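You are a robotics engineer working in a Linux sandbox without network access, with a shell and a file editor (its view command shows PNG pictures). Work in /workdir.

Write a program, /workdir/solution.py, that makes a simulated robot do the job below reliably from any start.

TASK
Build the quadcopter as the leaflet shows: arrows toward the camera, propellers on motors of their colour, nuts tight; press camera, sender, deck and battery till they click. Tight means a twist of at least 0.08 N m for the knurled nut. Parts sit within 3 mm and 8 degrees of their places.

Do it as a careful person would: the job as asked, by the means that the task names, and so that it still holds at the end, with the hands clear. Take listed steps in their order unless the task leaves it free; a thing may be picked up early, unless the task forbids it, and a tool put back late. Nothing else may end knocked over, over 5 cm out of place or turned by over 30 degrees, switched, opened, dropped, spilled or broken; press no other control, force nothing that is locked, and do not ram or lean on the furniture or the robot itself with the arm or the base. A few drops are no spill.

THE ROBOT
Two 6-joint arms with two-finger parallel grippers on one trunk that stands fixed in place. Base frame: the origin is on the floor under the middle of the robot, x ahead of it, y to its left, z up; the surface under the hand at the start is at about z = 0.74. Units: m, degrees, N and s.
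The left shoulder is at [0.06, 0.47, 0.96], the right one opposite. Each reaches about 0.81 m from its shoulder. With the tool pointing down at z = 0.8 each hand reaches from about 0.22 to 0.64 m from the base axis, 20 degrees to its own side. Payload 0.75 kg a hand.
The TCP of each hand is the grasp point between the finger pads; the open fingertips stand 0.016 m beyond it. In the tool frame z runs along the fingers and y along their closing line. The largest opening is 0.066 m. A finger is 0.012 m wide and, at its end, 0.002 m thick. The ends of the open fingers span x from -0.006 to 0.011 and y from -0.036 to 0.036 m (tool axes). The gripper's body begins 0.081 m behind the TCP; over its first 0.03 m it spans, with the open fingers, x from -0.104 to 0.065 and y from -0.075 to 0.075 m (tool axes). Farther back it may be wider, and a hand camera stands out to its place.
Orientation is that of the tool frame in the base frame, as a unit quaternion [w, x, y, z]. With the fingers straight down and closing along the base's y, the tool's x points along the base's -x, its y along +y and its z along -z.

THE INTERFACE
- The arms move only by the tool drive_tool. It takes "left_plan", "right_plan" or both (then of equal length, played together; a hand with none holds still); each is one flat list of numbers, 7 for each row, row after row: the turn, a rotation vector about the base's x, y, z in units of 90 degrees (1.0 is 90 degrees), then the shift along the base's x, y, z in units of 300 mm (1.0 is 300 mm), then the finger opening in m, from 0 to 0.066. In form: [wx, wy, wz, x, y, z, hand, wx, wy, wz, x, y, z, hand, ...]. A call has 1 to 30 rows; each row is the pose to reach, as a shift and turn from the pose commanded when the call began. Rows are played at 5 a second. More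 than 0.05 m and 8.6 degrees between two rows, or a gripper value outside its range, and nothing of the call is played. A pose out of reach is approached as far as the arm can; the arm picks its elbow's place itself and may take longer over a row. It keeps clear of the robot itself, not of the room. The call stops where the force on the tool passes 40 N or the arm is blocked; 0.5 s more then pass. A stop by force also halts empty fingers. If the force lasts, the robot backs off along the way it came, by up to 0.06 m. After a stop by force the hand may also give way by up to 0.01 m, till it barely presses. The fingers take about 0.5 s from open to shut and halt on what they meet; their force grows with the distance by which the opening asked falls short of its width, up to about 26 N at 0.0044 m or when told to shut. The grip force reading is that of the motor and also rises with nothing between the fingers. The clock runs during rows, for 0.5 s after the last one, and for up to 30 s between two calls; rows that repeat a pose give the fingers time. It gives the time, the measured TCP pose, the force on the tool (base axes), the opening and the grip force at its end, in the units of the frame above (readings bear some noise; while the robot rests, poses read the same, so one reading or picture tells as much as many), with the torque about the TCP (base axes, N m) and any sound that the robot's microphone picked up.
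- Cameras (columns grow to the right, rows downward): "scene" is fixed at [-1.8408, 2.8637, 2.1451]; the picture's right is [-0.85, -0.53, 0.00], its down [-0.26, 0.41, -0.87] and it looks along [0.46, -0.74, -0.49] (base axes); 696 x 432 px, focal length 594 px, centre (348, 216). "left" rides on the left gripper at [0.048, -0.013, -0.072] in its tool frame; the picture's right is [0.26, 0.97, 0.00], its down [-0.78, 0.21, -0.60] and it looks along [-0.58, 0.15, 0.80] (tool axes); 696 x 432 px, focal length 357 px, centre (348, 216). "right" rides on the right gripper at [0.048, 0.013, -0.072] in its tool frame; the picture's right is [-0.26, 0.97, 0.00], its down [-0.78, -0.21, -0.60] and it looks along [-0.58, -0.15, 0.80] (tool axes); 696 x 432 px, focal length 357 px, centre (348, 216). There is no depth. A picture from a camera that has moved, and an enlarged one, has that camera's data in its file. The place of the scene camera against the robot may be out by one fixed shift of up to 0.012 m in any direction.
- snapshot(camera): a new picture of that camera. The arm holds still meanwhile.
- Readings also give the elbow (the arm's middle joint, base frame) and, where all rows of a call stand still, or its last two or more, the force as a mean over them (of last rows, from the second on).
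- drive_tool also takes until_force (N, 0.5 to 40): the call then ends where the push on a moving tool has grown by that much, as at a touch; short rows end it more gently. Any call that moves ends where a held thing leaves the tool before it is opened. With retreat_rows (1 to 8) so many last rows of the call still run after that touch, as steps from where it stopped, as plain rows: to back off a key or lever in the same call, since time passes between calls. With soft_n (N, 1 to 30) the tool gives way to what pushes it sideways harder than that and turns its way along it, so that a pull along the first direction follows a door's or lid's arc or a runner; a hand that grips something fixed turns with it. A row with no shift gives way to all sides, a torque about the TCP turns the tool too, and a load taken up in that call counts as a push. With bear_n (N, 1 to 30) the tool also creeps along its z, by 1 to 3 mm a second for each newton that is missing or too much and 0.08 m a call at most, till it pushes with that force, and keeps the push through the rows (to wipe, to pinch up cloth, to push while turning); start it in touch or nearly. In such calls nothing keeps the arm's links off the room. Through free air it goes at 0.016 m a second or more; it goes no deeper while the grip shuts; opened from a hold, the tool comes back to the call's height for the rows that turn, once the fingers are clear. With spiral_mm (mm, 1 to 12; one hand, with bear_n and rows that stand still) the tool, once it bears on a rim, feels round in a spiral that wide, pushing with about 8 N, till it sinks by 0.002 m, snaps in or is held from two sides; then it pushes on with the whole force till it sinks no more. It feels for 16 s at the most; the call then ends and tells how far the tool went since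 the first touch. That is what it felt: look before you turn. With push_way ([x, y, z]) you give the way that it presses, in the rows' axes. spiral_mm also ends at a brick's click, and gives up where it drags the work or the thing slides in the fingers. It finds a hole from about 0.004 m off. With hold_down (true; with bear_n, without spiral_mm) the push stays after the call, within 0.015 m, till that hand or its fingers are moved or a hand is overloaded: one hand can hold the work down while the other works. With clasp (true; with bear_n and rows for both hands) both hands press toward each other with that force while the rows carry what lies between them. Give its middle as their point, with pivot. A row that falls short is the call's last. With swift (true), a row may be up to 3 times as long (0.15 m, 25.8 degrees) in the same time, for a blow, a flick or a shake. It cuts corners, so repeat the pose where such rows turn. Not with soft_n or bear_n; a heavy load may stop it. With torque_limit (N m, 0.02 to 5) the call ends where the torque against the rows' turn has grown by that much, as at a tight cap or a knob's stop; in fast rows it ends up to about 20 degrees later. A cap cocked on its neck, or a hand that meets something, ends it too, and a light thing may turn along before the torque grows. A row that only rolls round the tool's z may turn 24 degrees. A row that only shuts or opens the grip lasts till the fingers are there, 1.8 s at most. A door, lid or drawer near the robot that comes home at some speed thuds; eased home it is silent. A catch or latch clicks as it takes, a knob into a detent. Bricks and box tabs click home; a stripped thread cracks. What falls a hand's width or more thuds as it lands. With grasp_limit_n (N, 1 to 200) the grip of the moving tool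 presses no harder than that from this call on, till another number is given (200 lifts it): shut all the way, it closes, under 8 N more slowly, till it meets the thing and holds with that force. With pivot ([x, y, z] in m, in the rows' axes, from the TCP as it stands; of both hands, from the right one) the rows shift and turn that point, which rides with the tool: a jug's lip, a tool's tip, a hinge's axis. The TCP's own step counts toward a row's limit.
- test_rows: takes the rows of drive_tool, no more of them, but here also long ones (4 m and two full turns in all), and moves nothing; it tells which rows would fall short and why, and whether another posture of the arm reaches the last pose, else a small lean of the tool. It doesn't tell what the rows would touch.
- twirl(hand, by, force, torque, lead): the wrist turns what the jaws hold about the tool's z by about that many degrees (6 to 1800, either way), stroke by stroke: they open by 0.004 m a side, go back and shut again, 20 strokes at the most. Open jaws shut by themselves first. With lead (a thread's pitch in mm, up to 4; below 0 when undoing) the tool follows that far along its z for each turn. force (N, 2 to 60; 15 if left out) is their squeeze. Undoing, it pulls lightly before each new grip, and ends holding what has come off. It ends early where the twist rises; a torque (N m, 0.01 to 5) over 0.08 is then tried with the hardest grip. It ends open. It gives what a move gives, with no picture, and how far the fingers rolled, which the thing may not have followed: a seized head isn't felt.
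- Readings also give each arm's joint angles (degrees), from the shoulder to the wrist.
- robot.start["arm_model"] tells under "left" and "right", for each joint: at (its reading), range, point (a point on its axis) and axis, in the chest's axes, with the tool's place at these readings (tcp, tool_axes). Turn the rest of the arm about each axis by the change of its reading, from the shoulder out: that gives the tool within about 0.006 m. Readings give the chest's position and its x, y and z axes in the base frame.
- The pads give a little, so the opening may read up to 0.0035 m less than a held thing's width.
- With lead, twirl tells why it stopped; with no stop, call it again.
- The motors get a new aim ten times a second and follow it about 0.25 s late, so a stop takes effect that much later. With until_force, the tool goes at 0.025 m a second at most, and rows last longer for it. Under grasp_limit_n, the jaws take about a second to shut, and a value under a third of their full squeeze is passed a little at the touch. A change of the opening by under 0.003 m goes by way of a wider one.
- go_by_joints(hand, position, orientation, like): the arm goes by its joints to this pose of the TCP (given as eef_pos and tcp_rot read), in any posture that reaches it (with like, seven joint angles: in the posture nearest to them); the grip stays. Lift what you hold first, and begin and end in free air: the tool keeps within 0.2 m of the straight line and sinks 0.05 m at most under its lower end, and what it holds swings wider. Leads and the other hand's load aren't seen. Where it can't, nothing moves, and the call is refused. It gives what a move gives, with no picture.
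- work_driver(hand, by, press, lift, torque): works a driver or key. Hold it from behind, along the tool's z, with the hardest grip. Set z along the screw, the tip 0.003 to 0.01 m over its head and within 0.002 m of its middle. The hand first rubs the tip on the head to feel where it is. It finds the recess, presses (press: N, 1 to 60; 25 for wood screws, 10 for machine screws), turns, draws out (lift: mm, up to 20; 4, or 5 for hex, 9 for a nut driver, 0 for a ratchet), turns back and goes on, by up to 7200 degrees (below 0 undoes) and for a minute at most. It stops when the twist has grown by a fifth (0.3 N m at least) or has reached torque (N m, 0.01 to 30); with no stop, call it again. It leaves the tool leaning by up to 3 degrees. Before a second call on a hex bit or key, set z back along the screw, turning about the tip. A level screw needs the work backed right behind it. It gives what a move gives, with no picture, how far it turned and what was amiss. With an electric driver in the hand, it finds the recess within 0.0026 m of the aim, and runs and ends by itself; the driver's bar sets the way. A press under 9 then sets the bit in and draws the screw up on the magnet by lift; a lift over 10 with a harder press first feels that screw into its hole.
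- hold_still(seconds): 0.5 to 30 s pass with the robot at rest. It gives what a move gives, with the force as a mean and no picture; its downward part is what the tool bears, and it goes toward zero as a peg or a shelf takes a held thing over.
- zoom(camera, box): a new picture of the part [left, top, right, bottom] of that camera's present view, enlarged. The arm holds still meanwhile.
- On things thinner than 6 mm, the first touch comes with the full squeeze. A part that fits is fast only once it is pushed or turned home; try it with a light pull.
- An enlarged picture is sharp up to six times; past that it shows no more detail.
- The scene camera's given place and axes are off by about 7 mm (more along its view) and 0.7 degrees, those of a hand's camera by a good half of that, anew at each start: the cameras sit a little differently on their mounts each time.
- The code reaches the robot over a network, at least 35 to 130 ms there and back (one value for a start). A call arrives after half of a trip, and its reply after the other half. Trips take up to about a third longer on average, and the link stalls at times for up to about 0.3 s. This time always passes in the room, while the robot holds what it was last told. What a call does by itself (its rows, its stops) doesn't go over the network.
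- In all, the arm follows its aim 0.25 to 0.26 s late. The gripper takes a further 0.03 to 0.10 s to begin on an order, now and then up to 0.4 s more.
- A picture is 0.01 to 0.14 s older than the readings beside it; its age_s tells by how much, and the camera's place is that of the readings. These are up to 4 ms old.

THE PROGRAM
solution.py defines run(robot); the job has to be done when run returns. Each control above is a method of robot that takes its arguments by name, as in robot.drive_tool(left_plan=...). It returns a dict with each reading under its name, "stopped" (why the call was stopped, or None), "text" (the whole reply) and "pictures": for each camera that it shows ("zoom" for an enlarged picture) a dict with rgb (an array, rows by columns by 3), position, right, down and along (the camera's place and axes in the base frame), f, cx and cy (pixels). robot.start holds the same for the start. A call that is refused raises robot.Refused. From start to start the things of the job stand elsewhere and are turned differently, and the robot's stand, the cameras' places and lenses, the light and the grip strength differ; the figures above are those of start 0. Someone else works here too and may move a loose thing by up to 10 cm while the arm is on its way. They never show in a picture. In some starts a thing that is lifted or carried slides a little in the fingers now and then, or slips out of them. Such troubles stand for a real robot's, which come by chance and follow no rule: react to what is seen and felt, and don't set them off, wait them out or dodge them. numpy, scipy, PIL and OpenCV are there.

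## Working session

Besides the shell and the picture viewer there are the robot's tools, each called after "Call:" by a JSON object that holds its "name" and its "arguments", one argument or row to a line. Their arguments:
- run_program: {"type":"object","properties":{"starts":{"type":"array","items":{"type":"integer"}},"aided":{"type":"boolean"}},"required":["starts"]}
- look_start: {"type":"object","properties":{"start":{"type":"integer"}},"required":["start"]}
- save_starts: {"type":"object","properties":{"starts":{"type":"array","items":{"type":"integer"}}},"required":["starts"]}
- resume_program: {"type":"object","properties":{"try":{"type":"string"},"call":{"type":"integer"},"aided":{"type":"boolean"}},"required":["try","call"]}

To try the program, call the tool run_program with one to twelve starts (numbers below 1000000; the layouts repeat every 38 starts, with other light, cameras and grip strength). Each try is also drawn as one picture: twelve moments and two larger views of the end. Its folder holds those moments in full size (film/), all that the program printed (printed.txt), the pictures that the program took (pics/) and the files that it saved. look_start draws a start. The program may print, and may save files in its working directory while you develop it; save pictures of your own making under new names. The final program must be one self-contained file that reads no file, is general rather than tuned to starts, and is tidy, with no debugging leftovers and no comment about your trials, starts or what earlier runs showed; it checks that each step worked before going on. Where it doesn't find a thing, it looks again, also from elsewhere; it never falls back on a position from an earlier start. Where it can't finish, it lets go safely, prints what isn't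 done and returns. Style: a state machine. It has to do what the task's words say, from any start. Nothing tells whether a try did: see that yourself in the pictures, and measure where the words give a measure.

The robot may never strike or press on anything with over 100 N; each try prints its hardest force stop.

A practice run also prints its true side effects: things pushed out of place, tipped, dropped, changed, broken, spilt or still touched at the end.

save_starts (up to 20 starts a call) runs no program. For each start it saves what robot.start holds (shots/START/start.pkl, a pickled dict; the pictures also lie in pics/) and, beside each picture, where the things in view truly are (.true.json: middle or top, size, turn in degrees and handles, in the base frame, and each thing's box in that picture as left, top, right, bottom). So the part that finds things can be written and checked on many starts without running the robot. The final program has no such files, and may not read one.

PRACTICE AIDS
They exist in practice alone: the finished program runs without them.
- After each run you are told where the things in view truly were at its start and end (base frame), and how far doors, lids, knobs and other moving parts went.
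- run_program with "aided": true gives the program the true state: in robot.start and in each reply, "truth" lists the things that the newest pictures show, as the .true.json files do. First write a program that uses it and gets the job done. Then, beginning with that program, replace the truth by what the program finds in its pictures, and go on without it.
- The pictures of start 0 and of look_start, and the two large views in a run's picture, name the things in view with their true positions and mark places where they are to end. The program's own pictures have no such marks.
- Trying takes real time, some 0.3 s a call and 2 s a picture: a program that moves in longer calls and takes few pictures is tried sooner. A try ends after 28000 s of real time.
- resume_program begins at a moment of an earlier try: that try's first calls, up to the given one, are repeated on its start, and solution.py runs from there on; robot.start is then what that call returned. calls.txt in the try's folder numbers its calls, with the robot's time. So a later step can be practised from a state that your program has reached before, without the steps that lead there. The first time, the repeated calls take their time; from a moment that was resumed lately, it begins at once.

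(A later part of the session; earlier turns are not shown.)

Call:
{"name": "run_program", "arguments": {
  "starts": [1,2,3,4,5,6,7,8,9,11,12,13],
  "aided": true
}}

```text
start 1: the program ran to its end; ended at 103 s after 78 calls; force stops 0; side effects: none; picture: runs/017_start1/film.png
truly, at the start (base frame, m): quadcopter frame middle [0.378, -0.119, 0.763], turned -95.0 degrees; red power board middle [0.36, 0.115, 0.754], turned 0.0 degrees; orange stack spacer middle [0.43, 0.115, 0.753], turned -90.0 degrees; blue flight board middle [0.5, 0.115, 0.754], turned -90.0 degrees; purple standoff middle [0.279, 0.207, 0.754], turned 54.0 degrees; purple standoff middle [0.425, 0.064, 0.758], turned 77.0 degrees; purple standoff middle [0.316, 0.111, 0.758], turned -157.0 degrees; blue propeller middle [0.374, -0.451, 0.756], turned -77.0 degrees; green propeller middle [0.505, -0.436, 0.756], turned -88.0 degrees; blue propeller middle [0.57, -0.428, 0.756], turned -79.0 degrees; green propeller middle [0.439, -0.443, 0.756], turned -90.0 degrees; silver video sender middle [0.413, 0.328, 0.762], turned 4.0 degrees; top deck middle [0.564, -0.013, 0.746], turned -51.0 degrees; yellow flight battery middle [0.496, 0.185, 0.759], turned -61.0 degrees; knurled nut middle [0.501, -0.272, 0.746], turned 170.0 degrees; knurled nut middle [0.488, -0.337, 0.75], turned 83.0 degrees
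truly, at the end (base frame, m): quadcopter frame middle [0.378, -0.119, 0.763], turned -95.0 degrees; blue propeller middle [0.374, -0.451, 0.756], turned -77.0 degrees; blue propeller middle [0.57, -0.428, 0.756], turned -79.0 degrees; green propeller middle [0.439, -0.443, 0.756], turned -90.0 degrees; white flight camera middle [0.292, 0.018, 0.75], turned 27.0 degrees; top deck middle [0.564, -0.013, 0.746], turned -51.0 degrees; yellow flight battery middle [0.496, 0.185, 0.759], turned -61.0 degrees; knurled nut middle [0.55, -0.166, 0.746], turned 71.0 degrees; knurled nut middle [0.27, -0.328, 0.746], turned -93.0 degrees

start 2: the program ran to its end; ended at 97 s after 78 calls; force stops 0; side effects: none; picture: runs/017_start2/film.png
truly, at the start (base frame, m): quadcopter frame middle [0.478, -0.093, 0.763], turned -90.0 degrees; red power board middle [0.353, 0.14, 0.754], turned -3.0 degrees; orange stack spacer middle [0.423, 0.137, 0.753], turned -93.0 degrees; blue flight board middle [0.493, 0.133, 0.754], turned -93.0 degrees; purple standoff middle [0.382, 0.087, 0.758], turned 64.0 degrees; purple standoff middle [0.394, 0.322, 0.758], turned 30.0 degrees; purple standoff middle [0.322, 0.26, 0.758], turned 135.0 degrees; blue propeller middle [0.355, -0.463, 0.756], turned -84.0 degrees; green propeller middle [0.487, -0.464, 0.756], turned -95.0 degrees; blue propeller middle [0.553, -0.464, 0.756], turned -86.0 degrees; green propeller middle [0.421, -0.463, 0.756], turned -97.0 degrees; top deck middle [0.51, 0.278, 0.757], turned -93.0 degrees; yellow flight battery middle [0.566, 0.151, 0.759], turned -179.0 degrees; knurled nut middle [0.627, -0.407, 0.746], turned 86.0 degrees; knurled nut middle [0.61, 0.011, 0.746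], turned -45.0 degrees; grey electronics tray middle [0.451, 0.205, 0.747], turned -93.0 degrees
truly, at the end (base frame, m): quadcopter frame middle [0.478, -0.093, 0.763], turned -90.0 degrees; blue propeller middle [0.355, -0.463, 0.756], turned -84.0 degrees; green propeller middle [0.487, -0.464, 0.756], turned -95.0 degrees; blue propeller middle [0.553, -0.464, 0.756], turned -86.0 degrees; green propeller middle [0.421, -0.463, 0.756], turned -97.0 degrees; white flight camera middle [0.301, 0.027, 0.75], turned 65.0 degrees; top deck middle [0.51, 0.278, 0.757], turned -93.0 degrees; yellow flight battery middle [0.566, 0.151, 0.759], turned -179.0 degrees; knurled nut middle [0.627, -0.407, 0.746], turned 86.0 degrees; knurled nut middle [0.325, -0.192, 0.746], turned -74.0 degrees; knurled nut middle [0.61, 0.011, 0.746], turned -45.0 degrees

start 3: the program ran to its end; ended at 89 s after 78 calls; force stops 0; side effects: none; picture: runs/017_start3/film.png
truly, at the start (base frame, m): quadcopter frame middle [0.532, -0.113, 0.763], turned -91.0 degrees; red power board middle [0.41, 0.115, 0.754], turned 0.0 degrees; orange stack spacer middle [0.48, 0.115, 0.753], turned -90.0 degrees; blue flight board middle [0.55, 0.115, 0.754], turned -90.0 degrees; purple standoff middle [0.617, 0.144, 0.758], turned -45.0 degrees; purple standoff middle [0.492, 0.214, 0.758], turned 40.0 degrees; purple standoff middle [0.378, 0.252, 0.758], turned 36.0 degrees; purple standoff middle [0.417, 0.074, 0.758], turned 46.0 degrees; blue propeller middle [0.406, -0.43, 0.756], turned -84.0 degrees; green propeller middle [0.538, -0.43, 0.756], turned -95.0 degrees; blue propeller middle [0.604, -0.43, 0.756], turned -86.0 degrees; green propeller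 middle [0.472, -0.43, 0.756], turned -97.0 degrees; white flight camera middle [0.367, -0.024, 0.75], turned 152.0 degrees; silver video sender middle [0.521, 0.349, 0.762], turned -111.0 degrees; top deck middle [0.592, 0.211, 0.75], turned 77.0 degrees; yellow flight battery middle [0.452, 0.382, 0.755], turned -22.0 degrees
truly, at the end (base frame, m): quadcopter frame middle [0.532, -0.113, 0.763], turned -91.0 degrees; blue propeller middle [0.406, -0.43, 0.756], turned -84.0 degrees; green propeller middle [0.538, -0.43, 0.756], turned -95.0 degrees; blue propeller middle [0.604, -0.43, 0.756], turned -86.0 degrees; green propeller middle [0.472, -0.43, 0.756], turned -97.0 degrees; white flight camera middle [0.367, -0.024, 0.75], turned 152.0 degrees; silver video sender middle [0.521, 0.349, 0.762], turned -111.0 degrees; top deck middle [0.592, 0.211, 0.75], turned 77.0 degrees; yellow flight battery middle [0.452, 0.382, 0.755], turned -22.0 degrees; knurled nut middle [0.339, -0.369, 0.746], turned 143.0 degrees; knurled nut middle [0.682, -0.399, 0.746], turned 127.0 degrees

start 4: the program ran to its end; ended at 88 s after 78 calls; force stops 0; side effects: none; picture: runs/017_start4/film.png
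truly, at the start (base frame, m): quadcopter frame middle [0.552, -0.094, 0.763], turned -85.0 degrees; red power board middle [0.41, 0.115, 0.754], turned 0.0 degrees; orange stack spacer middle [0.48, 0.115, 0.753], turned -90.0 degrees; blue flight board middle [0.55, 0.115, 0.754], turned -90.0 degrees; purple standoff middle [0.38, 0.245, 0.758], turned -49.0 degrees; purple standoff middle [0.587, 0.338, 0.754], turned -86.0 degrees; purple standoff middle [0.412, 0.263, 0.758], turned 144.0 degrees; purple standoff middle [0.354, -0.046, 0.754], turned 141.0 degrees; blue propeller middle [0.421, -0.447, 0.756], turned -86.0 degrees; green propeller middle [0.553, -0.452, 0.756], turned -97.0 degrees; blue propeller middle [0.619, -0.454, 0.756], turned -88.0 degrees; green propeller middle [0.487, -0.449, 0.756], turned -99.0 degrees; white flight camera middle [0.378, -0.165, 0.75], turned -8.0 degrees; silver video sender middle [0.602, 0.092, 0.766], turned -155.0 degrees; top deck middle [0.531, 0.228, 0.755], turned -22.0 degrees; yellow flight battery middle [0.514, 0.341, 0.755], turned 96.0 degrees
truly, at the end (base frame, m): quadcopter frame middle [0.552, -0.094, 0.763], turned -85.0 degrees; red power board middle [0.41, 0.115, 0.754], turned 0.0 degrees; orange stack spacer middle [0.48, 0.115, 0.753], turned -90.0 degrees; blue flight board middle [0.55, 0.115, 0.754], turned -90.0 degrees; blue propeller middle [0.421, -0.447, 0.756], turned -86.0 degrees; green propeller middle [0.553, -0.452, 0.756], turned -97.0 degrees; blue propeller middle [0.619, -0.454, 0.756], turned -88.0 degrees; green propeller middle [0.487, -0.449, 0.756], turned -99.0 degrees; white flight camera middle [0.378, -0.165, 0.75], turned -8.0 degrees; silver video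 sender middle [0.602, 0.092, 0.766], turned -155.0 degrees; top deck middle [0.531, 0.228, 0.755], turned -22.0 degrees; yellow flight battery middle [0.514, 0.341, 0.755], turned 96.0 degrees; knurled nut middle [0.473, -0.252, 0.746], turned 101.0 degrees; knurled nut middle [0.385, -0.451, 0.75], turned -103.0 degrees; knurled nut middle [0.655, -0.349, 0.75], turned -23.0 degrees; knurled nut middle [0.395, -0.243, 0.746], turned 9.0 degrees

start 5: the program ran to its end; ended at 96 s after 78 calls; force stops 0; side effects: none; picture: runs/017_start5/film.png
truly, at the start (base frame, m): quadcopter frame middle [0.522, -0.008, 0.763], turned 180.0 degrees; red power board middle [0.36, 0.265, 0.754], turned 0.0 degrees; orange stack spacer middle [0.43, 0.265, 0.753], turned -90.0 degrees; blue flight board middle [0.5, 0.265, 0.754], turned -90.0 degrees; purple standoff middle [0.521, 0.386, 0.758], turned 84.0 degrees; purple standoff middle [0.32, 0.454, 0.758], turned -87.0 degrees; purple standoff middle [0.596, 0.233, 0.758], turned -146.0 degrees; blue propeller middle [0.383, -0.283, 0.756], turned -83.0 degrees; green propeller middle [0.515, -0.281, 0.756], turned -94.0 degrees; blue propeller middle [0.581, -0.281, 0.756], turned -85.0 degrees; green propeller middle [0.449, -0.282, 0.756], turned -96.0 degrees; white flight camera middle [0.349, -0.088, 0.75], turned 60.0 degrees; silver video sender middle [0.392, -0.042, 0.762], turned -139.0 degrees; top deck middle [0.394, 0.494, 0.746], turned -84.0 degrees; yellow flight battery middle [0.333, 0.162, 0.755], turned 100.0 degrees; knurled nut middle [0.398, 0.141, 0.746], turned 88.0 degrees
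truly, at the end (base frame, m): quadcopter frame middle [0.522, -0.008, 0.763], turned 180.0 degrees; orange stack spacer middle [0.43, 0.265, 0.753], turned -90.0 degrees; blue flight board middle [0.5, 0.265, 0.754], turned -90.0 degrees; blue propeller middle [0.383, -0.283, 0.756], turned -83.0 degrees; green propeller middle [0.515, -0.281, 0.756], turned -94.0 degrees; blue propeller middle [0.581, -0.281, 0.756], turned -85.0 degrees; green propeller middle [0.449, -0.282, 0.756], turned -96.0 degrees; white flight camera middle [0.349, -0.088, 0.75], turned 60.0 degrees; silver video sender middle [0.392, -0.042, 0.762], turned -139.0 degrees; top deck middle [0.394, 0.494, 0.746], turned -84.0 degrees; yellow flight battery middle [0.333, 0.162, 0.755], turned 100.0 degrees; knurled nut middle [0.53, 0.158, 0.746], turned 95.0 degrees

start 6: the program ran to its end; ended at 97 s after 78 calls; force stops 0; side effects: none; picture: runs/017_start6/film.png
truly, at the start (base frame, m): quadcopter frame middle [0.502, 0.06, 0.763], turned -178.0 degrees; red power board middle [0.36, 0.265, 0.754], turned 0.0 degrees; orange stack spacer middle [0.43, 0.265, 0.753], turned -90.0 degrees; blue flight board middle [0.5, 0.265, 0.754], turned -90.0 degrees; purple standoff middle [0.576, 0.276, 0.758], turned -156.0 degrees; purple standoff middle [0.463, 0.441, 0.758], turned -78.0 degrees; purple standoff middle [0.508, 0.504, 0.754], turned -29.0 degrees; purple standoff middle [0.481, 0.336, 0.758], turned -78.0 degrees; blue propeller middle [0.349, -0.292, 0.756], turned -87.0 degrees; green propeller middle [0.481, -0.299, 0.756], turned -98.0 degrees; blue propeller middle [0.547, -0.303, 0.756], turned -89.0 degrees; green propeller middle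 [0.415, -0.295, 0.756], turned -100.0 degrees; silver video sender middle [0.541, 0.236, 0.766], turned -75.0 degrees; top deck middle [0.389, 0.526, 0.746], turned 91.0 degrees; yellow flight battery middle [0.551, 0.366, 0.759], turned 77.0 degrees; knurled nut middle [0.428, -0.082, 0.746], turned -38.0 degrees
truly, at the end (base frame, m): quadcopter frame middle [0.502, 0.06, 0.763], turned -178.0 degrees; orange stack spacer middle [0.43, 0.265, 0.753], turned -90.0 degrees; blue flight board middle [0.5, 0.265, 0.754], turned -90.0 degrees; blue propeller middle [0.547, -0.303, 0.756], turned -89.0 degrees; green propeller middle [0.415, -0.295, 0.756], turned -100.0 degrees; white flight camera middle [0.355, 0.121, 0.75], turned 97.0 degrees; silver video sender middle [0.541, 0.236, 0.766], turned -75.0 degrees; top deck middle [0.389, 0.526, 0.746], turned 91.0 degrees; yellow flight battery middle [0.551, 0.366, 0.759], turned 77.0 degrees; knurled nut middle [0.308, 0.083, 0.746], turned 94.0 degrees; knurled nut middle [0.428, -0.082, 0.746], turned -38.0 degrees; knurled nut middle [0.563, -0.099, 0.746], turned 84.0 degrees

start 7: the program ran to its end; ended at 103 s after 78 calls; force stops 0; side effects: none; picture: runs/017_start7/film.png
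truly, at the start (base frame, m): quadcopter frame middle [0.443, -0.063, 0.763], turned 80.0 degrees; red power board middle [0.31, 0.165, 0.754], turned 0.0 degrees; orange stack spacer middle [0.38, 0.165, 0.753], turned -90.0 degrees; blue flight board middle [0.45, 0.165, 0.754], turned -90.0 degrees; purple standoff middle [0.432, 0.378, 0.754], turned -80.0 degrees; purple standoff middle [0.498, 0.097, 0.754], turned -133.0 degrees; purple standoff middle [0.6, 0.242, 0.754], turned 47.0 degrees; purple standoff middle [0.408, 0.378, 0.754], turned 82.0 degrees; blue propeller middle [0.329, -0.399, 0.756], turned -81.0 degrees; green propeller middle [0.46, -0.392, 0.756], turned -92.0 degrees; green propeller middle [0.395, -0.395, 0.756], turned -94.0 degrees; white flight camera middle [0.375, 0.436, 0.75], turned 172.0 degrees; top deck middle [0.46, 0.31, 0.757], turned -90.0 degrees; yellow flight battery middle [0.511, 0.229, 0.759], turned 83.0 degrees; knurled nut middle [0.433, -0.229, 0.746], turned -165.0 degrees; grey electronics tray middle [0.405, 0.235, 0.747], turned -90.0 degrees
truly, at the end (base frame, m): quadcopter frame middle [0.443, -0.063, 0.763], turned 80.0 degrees; red power board middle [0.31, 0.165, 0.754], turned 0.0 degrees; blue flight board middle [0.45, 0.165, 0.754], turned -90.0 degrees; blue propeller middle [0.329, -0.399, 0.756], turned -81.0 degrees; green propeller middle [0.46, -0.392, 0.756], turned -92.0 degrees; blue propeller middle [0.526, -0.389, 0.756], turned -83.0 degrees; green propeller middle [0.395, -0.395, 0.756], turned -94.0 degrees; silver video sender middle [0.306, 0.042, 0.762], turned -83.0 degrees; yellow flight battery middle [0.511, 0.229, 0.759], turned 83.0 degrees; knurled nut middle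 [0.433, -0.229, 0.746], turned -165.0 degrees; knurled nut middle [0.259, -0.161, 0.746], turned 165.0 degrees

start 8: the program ran to its end; ended at 91 s after 78 calls; force stops 0; side effects: none; picture: runs/017_start8/film.png
truly, at the start (base frame, m): quadcopter frame middle [0.516, -0.129, 0.763], turned 99.0 degrees; red power board middle [0.372, 0.116, 0.754], turned 2.0 degrees; orange stack spacer middle [0.442, 0.118, 0.753], turned -88.0 degrees; blue flight board middle [0.512, 0.12, 0.754], turned -88.0 degrees; purple standoff middle [0.277, 0.223, 0.754], turned 155.0 degrees; purple standoff middle [0.361, 0.297, 0.758], turned 30.0 degrees; purple standoff middle [0.313, -0.019, 0.754], turned -134.0 degrees; blue propeller middle [0.383, -0.426, 0.756], turned -82.0 degrees; green propeller middle [0.515, -0.422, 0.756], turned -93.0 degrees; blue propeller middle [0.581, -0.42, 0.756], turned -84.0 degrees; green propeller middle [0.449, -0.424, 0.756], turned -95.0 degrees; top deck middle [0.518, 0.265, 0.757], turned -88.0 degrees; yellow flight battery middle [0.564, 0.191, 0.759], turned 7.0 degrees; knurled nut middle [0.409, 0.01, 0.746], turned -62.0 degrees; knurled nut middle [0.609, -0.301, 0.75], turned 154.0 degrees; knurled nut middle [0.481, -0.334, 0.75], turned -38.0 degrees
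truly, at the end (base frame, m): quadcopter frame middle [0.516, -0.129, 0.763], turned 99.0 degrees; blue propeller middle [0.383, -0.426, 0.756], turned -82.0 degrees; green propeller middle [0.515, -0.422, 0.756], turned -93.0 degrees; blue propeller middle [0.581, -0.42, 0.756], turned -84.0 degrees; green propeller middle [0.449, -0.424, 0.756], turned -95.0 degrees; top deck middle [0.518, 0.265, 0.757], turned -88.0 degrees; yellow flight battery middle [0.564, 0.191, 0.759], turned 7.0 degrees; knurled nut middle [0.609, -0.301, 0.75], turned 154.0 degrees; knurled nut middle [0.481, -0.334, 0.75], turned -38.0 degrees

start 9: the program ran to its end; ended at 97 s after 78 calls; force stops 0; side effects: none; picture: runs/017_start9/film.png
truly, at the start (base frame, m): quadcopter frame middle [0.46, -0.064, 0.763], turned -139.0 degrees; red power board middle [0.41, 0.165, 0.754], turned 0.0 degrees; orange stack spacer middle [0.48, 0.165, 0.753], turned -90.0 degrees; blue flight board middle [0.55, 0.165, 0.754], turned -90.0 degrees; purple standoff middle [0.439, 0.423, 0.754], turned -56.0 degrees; purple standoff middle [0.589, 0.122, 0.758], turned -149.0 degrees; purple standoff middle [0.621, 0.186, 0.758], turned 80.0 degrees; blue propeller middle [0.406, -0.38, 0.756], turned -84.0 degrees; green propeller middle [0.538, -0.38, 0.756], turned -95.0 degrees; blue propeller middle [0.604, -0.38, 0.756], turned -86.0 degrees; silver video sender middle [0.469, 0.352, 0.766], turned 12.0 degrees; top deck middle [0.56, 0.31, 0.757], turned -90.0 degrees; yellow flight battery middle [0.415, 0.224, 0.759], turned 94.0 degrees; knurled nut middle [0.688, -0.323, 0.746], turned 68.0 degrees; knurled nut middle [0.678, -0.258, 0.746],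 turned -89.0 degrees; knurled nut middle [0.37, -0.283, 0.75], turned 165.0 degrees
truly, at the end (base frame, m): quadcopter frame middle [0.46, -0.064, 0.763], turned -139.0 degrees; blue propeller middle [0.406, -0.38, 0.756], turned -84.0 degrees; green propeller middle [0.538, -0.38, 0.756], turned -95.0 degrees; blue propeller middle [0.604, -0.38, 0.756], turned -86.0 degrees; green propeller middle [0.472, -0.38, 0.756], turned -97.0 degrees; top deck middle [0.56, 0.31, 0.757], turned -90.0 degrees; yellow flight battery middle [0.415, 0.224, 0.759], turned 94.0 degrees; knurled nut middle [0.688, -0.323, 0.746], turned 68.0 degrees; knurled nut middle [0.37, -0.283, 0.75], turned 165.0 degrees; knurled nut middle [0.42, -0.47, 0.75], turned -103.0 degrees

start 11: the program ran to its end; ended at 98 s after 78 calls; force stops 0; side effects: none; picture: runs/017_start11/film.png
truly, at the start (base frame, m): quadcopter frame middle [0.432, -0.079, 0.763], turned -58.0 degrees; red power board middle [0.345, 0.164, 0.754], turned -1.0 degrees; orange stack spacer middle [0.415, 0.163, 0.753], turned -91.0 degrees; blue flight board middle [0.485, 0.162, 0.754], turned -91.0 degrees; purple standoff middle [0.59, 0.07, 0.754], turned -54.0 degrees; blue propeller middle [0.375, -0.421, 0.756], turned -82.0 degrees; green propeller middle [0.507, -0.416, 0.756], turned -93.0 degrees; blue propeller middle [0.573, -0.414, 0.756], turned -84.0 degrees; green propeller middle [0.441, -0.418, 0.756], turned -95.0 degrees; white flight camera middle [0.64, 0.19, 0.75], turned 95.0 degrees; silver video sender middle [0.376, 0.421, 0.762], turned -72.0 degrees; top deck middle [0.497, 0.307, 0.757], turned -91.0 degrees; yellow flight battery middle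 [0.506, 0.232, 0.759], turned -91.0 degrees; knurled nut middle [0.459, -0.274, 0.75], turned 100.0 degrees; grey propeller tray middle [0.473, -0.392, 0.749], turned -88.0 degrees; grey electronics tray middle [0.441, 0.233, 0.747], turned -91.0 degrees
truly, at the end (base frame, m): quadcopter frame middle [0.432, -0.079, 0.763], turned -58.0 degrees; blue propeller middle [0.375, -0.421, 0.756], turned -82.0 degrees; green propeller middle [0.507, -0.416, 0.756], turned -93.0 degrees; green propeller middle [0.441, -0.418, 0.756], turned -95.0 degrees; silver video sender middle [0.376, 0.421, 0.762], turned -72.0 degrees; top deck middle [0.497, 0.307, 0.757], turned -91.0 degrees; yellow flight battery middle [0.506, 0.232, 0.759], turned -91.0 degrees; knurled nut middle [0.276, -0.269, 0.746], turned -137.0 degrees; knurled nut middle [0.279, -0.416, 0.746], turned 20.0 degrees; knurled nut middle [0.272, -0.099, 0.746], turned -11.0 degrees; knurled nut middle [0.459, -0.274, 0.75], turned 100.0 degrees

start 12: the program ran to its end; ended at 104 s after 78 calls; force stops 0; side effects: none; picture: runs/017_start12/film.png
truly, at the start (base frame, m): quadcopter frame middle [0.475, -0.06, 0.763], turned -90.0 degrees; red power board middle [0.36, 0.165, 0.754], turned 0.0 degrees; orange stack spacer middle [0.43, 0.165, 0.753], turned -90.0 degrees; blue flight board middle [0.5, 0.165, 0.754], turned -90.0 degrees; purple standoff middle [0.607, 0.094, 0.754], turned 172.0 degrees; purple standoff middle [0.423, 0.355, 0.758], turned -56.0 degrees; blue propeller middle [0.349, -0.404, 0.756], turned -85.0 degrees; green propeller middle [0.481, -0.406, 0.756], turned -96.0 degrees; blue propeller middle [0.547, -0.406, 0.756],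 turned -87.0 degrees; green propeller middle [0.415, -0.405, 0.756], turned -98.0 degrees; white flight camera middle [0.539, 0.071, 0.75], turned -147.0 degrees; silver video sender middle [0.349, 0.077, 0.762], turned 2.0 degrees; top deck middle [0.391, 0.433, 0.746], turned -117.0 degrees; yellow flight battery middle [0.562, 0.252, 0.759], turned -52.0 degrees; knurled nut middle [0.637, -0.43, 0.746], turned 59.0 degrees; knurled nut middle [0.535, -0.194, 0.746], turned 26.0 degrees
truly, at the end (base frame, m): quadcopter frame middle [0.475, -0.06, 0.763], turned -90.0 degrees; purple standoff middle [0.285, 0.026, 0.754], turned 134.0 degrees; blue propeller middle [0.349, -0.404, 0.756], turned -85.0 degrees; green propeller middle [0.481, -0.406, 0.756], turned -96.0 degrees; blue propeller middle [0.547, -0.406, 0.756], turned -87.0 degrees; green propeller middle [0.415, -0.405, 0.756], turned -98.0 degrees; white flight camera middle [0.539, 0.071, 0.75], turned -147.0 degrees; silver video sender middle [0.349, 0.077, 0.762], turned 2.0 degrees; knurled nut middle [0.637, -0.43, 0.746], turned 59.0 degrees; knurled nut middle [0.535, -0.194, 0.746], turned 26.0 degrees; knurled nut middle [0.342, -0.18, 0.746], turned 138.0 degrees; knurled nut middle [0.295, -0.239, 0.746], turned 77.0 degrees

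start 13: the program ran to its end; ended at 106 s after 78 calls; force stops 0; side effects: none; picture: runs/017_start13/film.png
truly, at the start (base frame, m): quadcopter frame middle [0.471, -0.048, 0.763], turned -80.0 degrees; red power board middle [0.36, 0.165, 0.754], turned 0.0 degrees; orange stack spacer middle [0.43, 0.165, 0.753], turned -90.0 degrees; blue flight board middle [0.5, 0.165, 0.754], turned -90.0 degrees; purple standoff middle [0.568, 0.297, 0.758], turned 77.0 degrees; purple standoff middle [0.348, 0.116, 0.758], turned -106.0 degrees; purple standoff middle [0.413, 0.413, 0.754], turned -105.0 degrees; purple standoff middle [0.635, 0.214, 0.754], turned 81.0 degrees; blue propeller middle [0.356, -0.38, 0.756], turned -84.0 degrees; green propeller middle [0.488, -0.38, 0.756], turned -95.0 degrees; blue propeller middle [0.554, -0.38, 0.756], turned -86.0 degrees; green propeller middle [0.422, -0.38, 0.756], turned -97.0 degrees; white flight camera middle [0.302, -0.008, 0.75], turned 168.0 degrees; silver video sender middle [0.338, 0.407, 0.762], turned 104.0 degrees; top deck middle [0.386, 0.225, 0.75], turned -95.0 degrees; yellow flight battery middle [0.52, 0.235, 0.759], turned -90.0 degrees
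truly, at the end (base frame, m): quadcopter frame middle [0.471, -0.048, 0.763], turned -80.0 degrees; red power board middle [0.36, 0.165, 0.754], turned 0.0 degrees; orange stack spacer middle [0.43, 0.165, 0.753], turned -90.0 degrees; blue flight board middle [0.5, 0.165, 0.754], turned -90.0 degrees; blue propeller middle [0.356, -0.38, 0.756], turned -84.0 degrees; green propeller middle [0.488, -0.38, 0.756], turned -95.0 degrees; blue propeller middle [0.554, -0.38, 0.756], turned -86.0 degrees; green propeller middle [0.422, -0.38, 0.756], turned -97.0 degrees; top deck middle [0.386, 0.225, 0.75], turned -95.0 degrees; yellow flight battery middle [0.52, 0.235, 0.759], turned -90.0 degrees; knurled nut middle [0.516, -0.238, 0.75], turned 72.0 degrees; knurled nut middle [0.325, -0.471, 0.75], turned 131.0 degrees; knurled nut middle [0.272, -0.462, 0.746], turned 144.0 degrees; knurled nut middle [0.312, -0.171, 0.746], turned 41.0 degrees
```

```bash
cd /workdir; grep -h "^ right" runs/017*/out.txt | cut -c1-200; df -h . | tail -1; du -sh runs
```

```text
 right [-0.78 -0.12  0.06  0.7   0.01 -3.66] [0.05 0.09 0.16 0.06 0.12 0.05 0.06 0.07 0.11 0.05 0.08 0.08] [0.2  0.12 0.09 0.2  0.25 0.27] 14
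 right [-1.39 -0.13  0.15  1.56  2.16 -3.52] [0.05 0.08 0.15 0.05 0.11 0.05 0.05 0.07 0.11 0.05 0.08 0.06] [0.23 0.18 0.07 0.27 0.27 0.39] 18
 right [-0.45 -0.35  0.42  0.84  0.99 -0.68] [0.05 0.09 0.16 0.05 0.11 0.05 0.05 0.08 0.14 0.05 0.1  0.06] [0.37 0.19 0.07 0.62 0.68 0.6 ] 18
 right [ 0.92  0.46 -0.48 -3.56  2.52  1.33] [0.05 0.12 0.22 0.05 0.13 0.07 0.06 0.08 0.15 0.05 0.1  0.07] [0.3  0.15 0.16 0.65 0.98 0.81] 17
 right [ 2.47  0.21 -0.22 -5.03 -0.24 -2.14] [0.05 0.14 0.27 0.05 0.16 0.08 0.06 0.07 0.12 0.05 0.09 0.06] [0.33 0.23 0.18 0.87 0.51 0.76] 18
 right [-0.64 -0.35  0.13  2.88 -1.3  -4.36] [0.05 0.17 0.3  0.04 0.14 0.08 0.06 0.08 0.14 0.06 0.1  0.06] [0.36 0.12 0.11 0.36 0.34 0.53] 15
 right [-1.76 -0.55  0.48  4.11  1.85 -4.78] [0.06 0.18 0.34 0.06 0.17 0.13 0.06 0.09 0.16 0.05 0.11 0.07] [0.36 0.18 0.11 0.38 0.38 0.41] 14
 right [-0.19  0.34 -0.53 -0.16  1.25  0.57] [0.05 0.09 0.16 0.04 0.09 0.06 0.05 0.08 0.15 0.05 0.11 0.05] [0.24 0.23 0.16 0.56 0.59 0.63] 19
 right [ 0.14  0.12 -0.48  1.09 -0.98  2.85] [0.05 0.08 0.14 0.05 0.1  0.05 0.05 0.09 0.16 0.04 0.12 0.05] [0.28 0.26 0.07 0.4  0.45 0.56] 18
 right [-0.9  -0.1   0.02  1.42  0.5  -2.69] [0.05 0.09 0.17 0.05 0.11 0.05 0.05 0.07 0.12 0.05 0.09 0.06] [0.29 0.2  0.1  0.6  0.55 0.49] 19
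 right [ 0.12  0.07  0.06 -0.74  0.71 -0.95] [0.05 0.15 0.29 0.04 0.16 0.07 0.06 0.09 0.15 0.05 0.09 0.08] [0.2  0.22 0.16 0.42 0.36 0.38] 17
 right [-1.02 -0.13 -0.12  3.07 -2.32 -5.  ] [0.05 0.09 0.16 0.05 0.11 0.05 0.05 0.08 0.14 0.05 0.1  0.06] [0.41 0.41 0.08 1.57 1.92 2.02] 16
/dev/vda        252G  3.2G   79G   4% /
1.3G	runs
```

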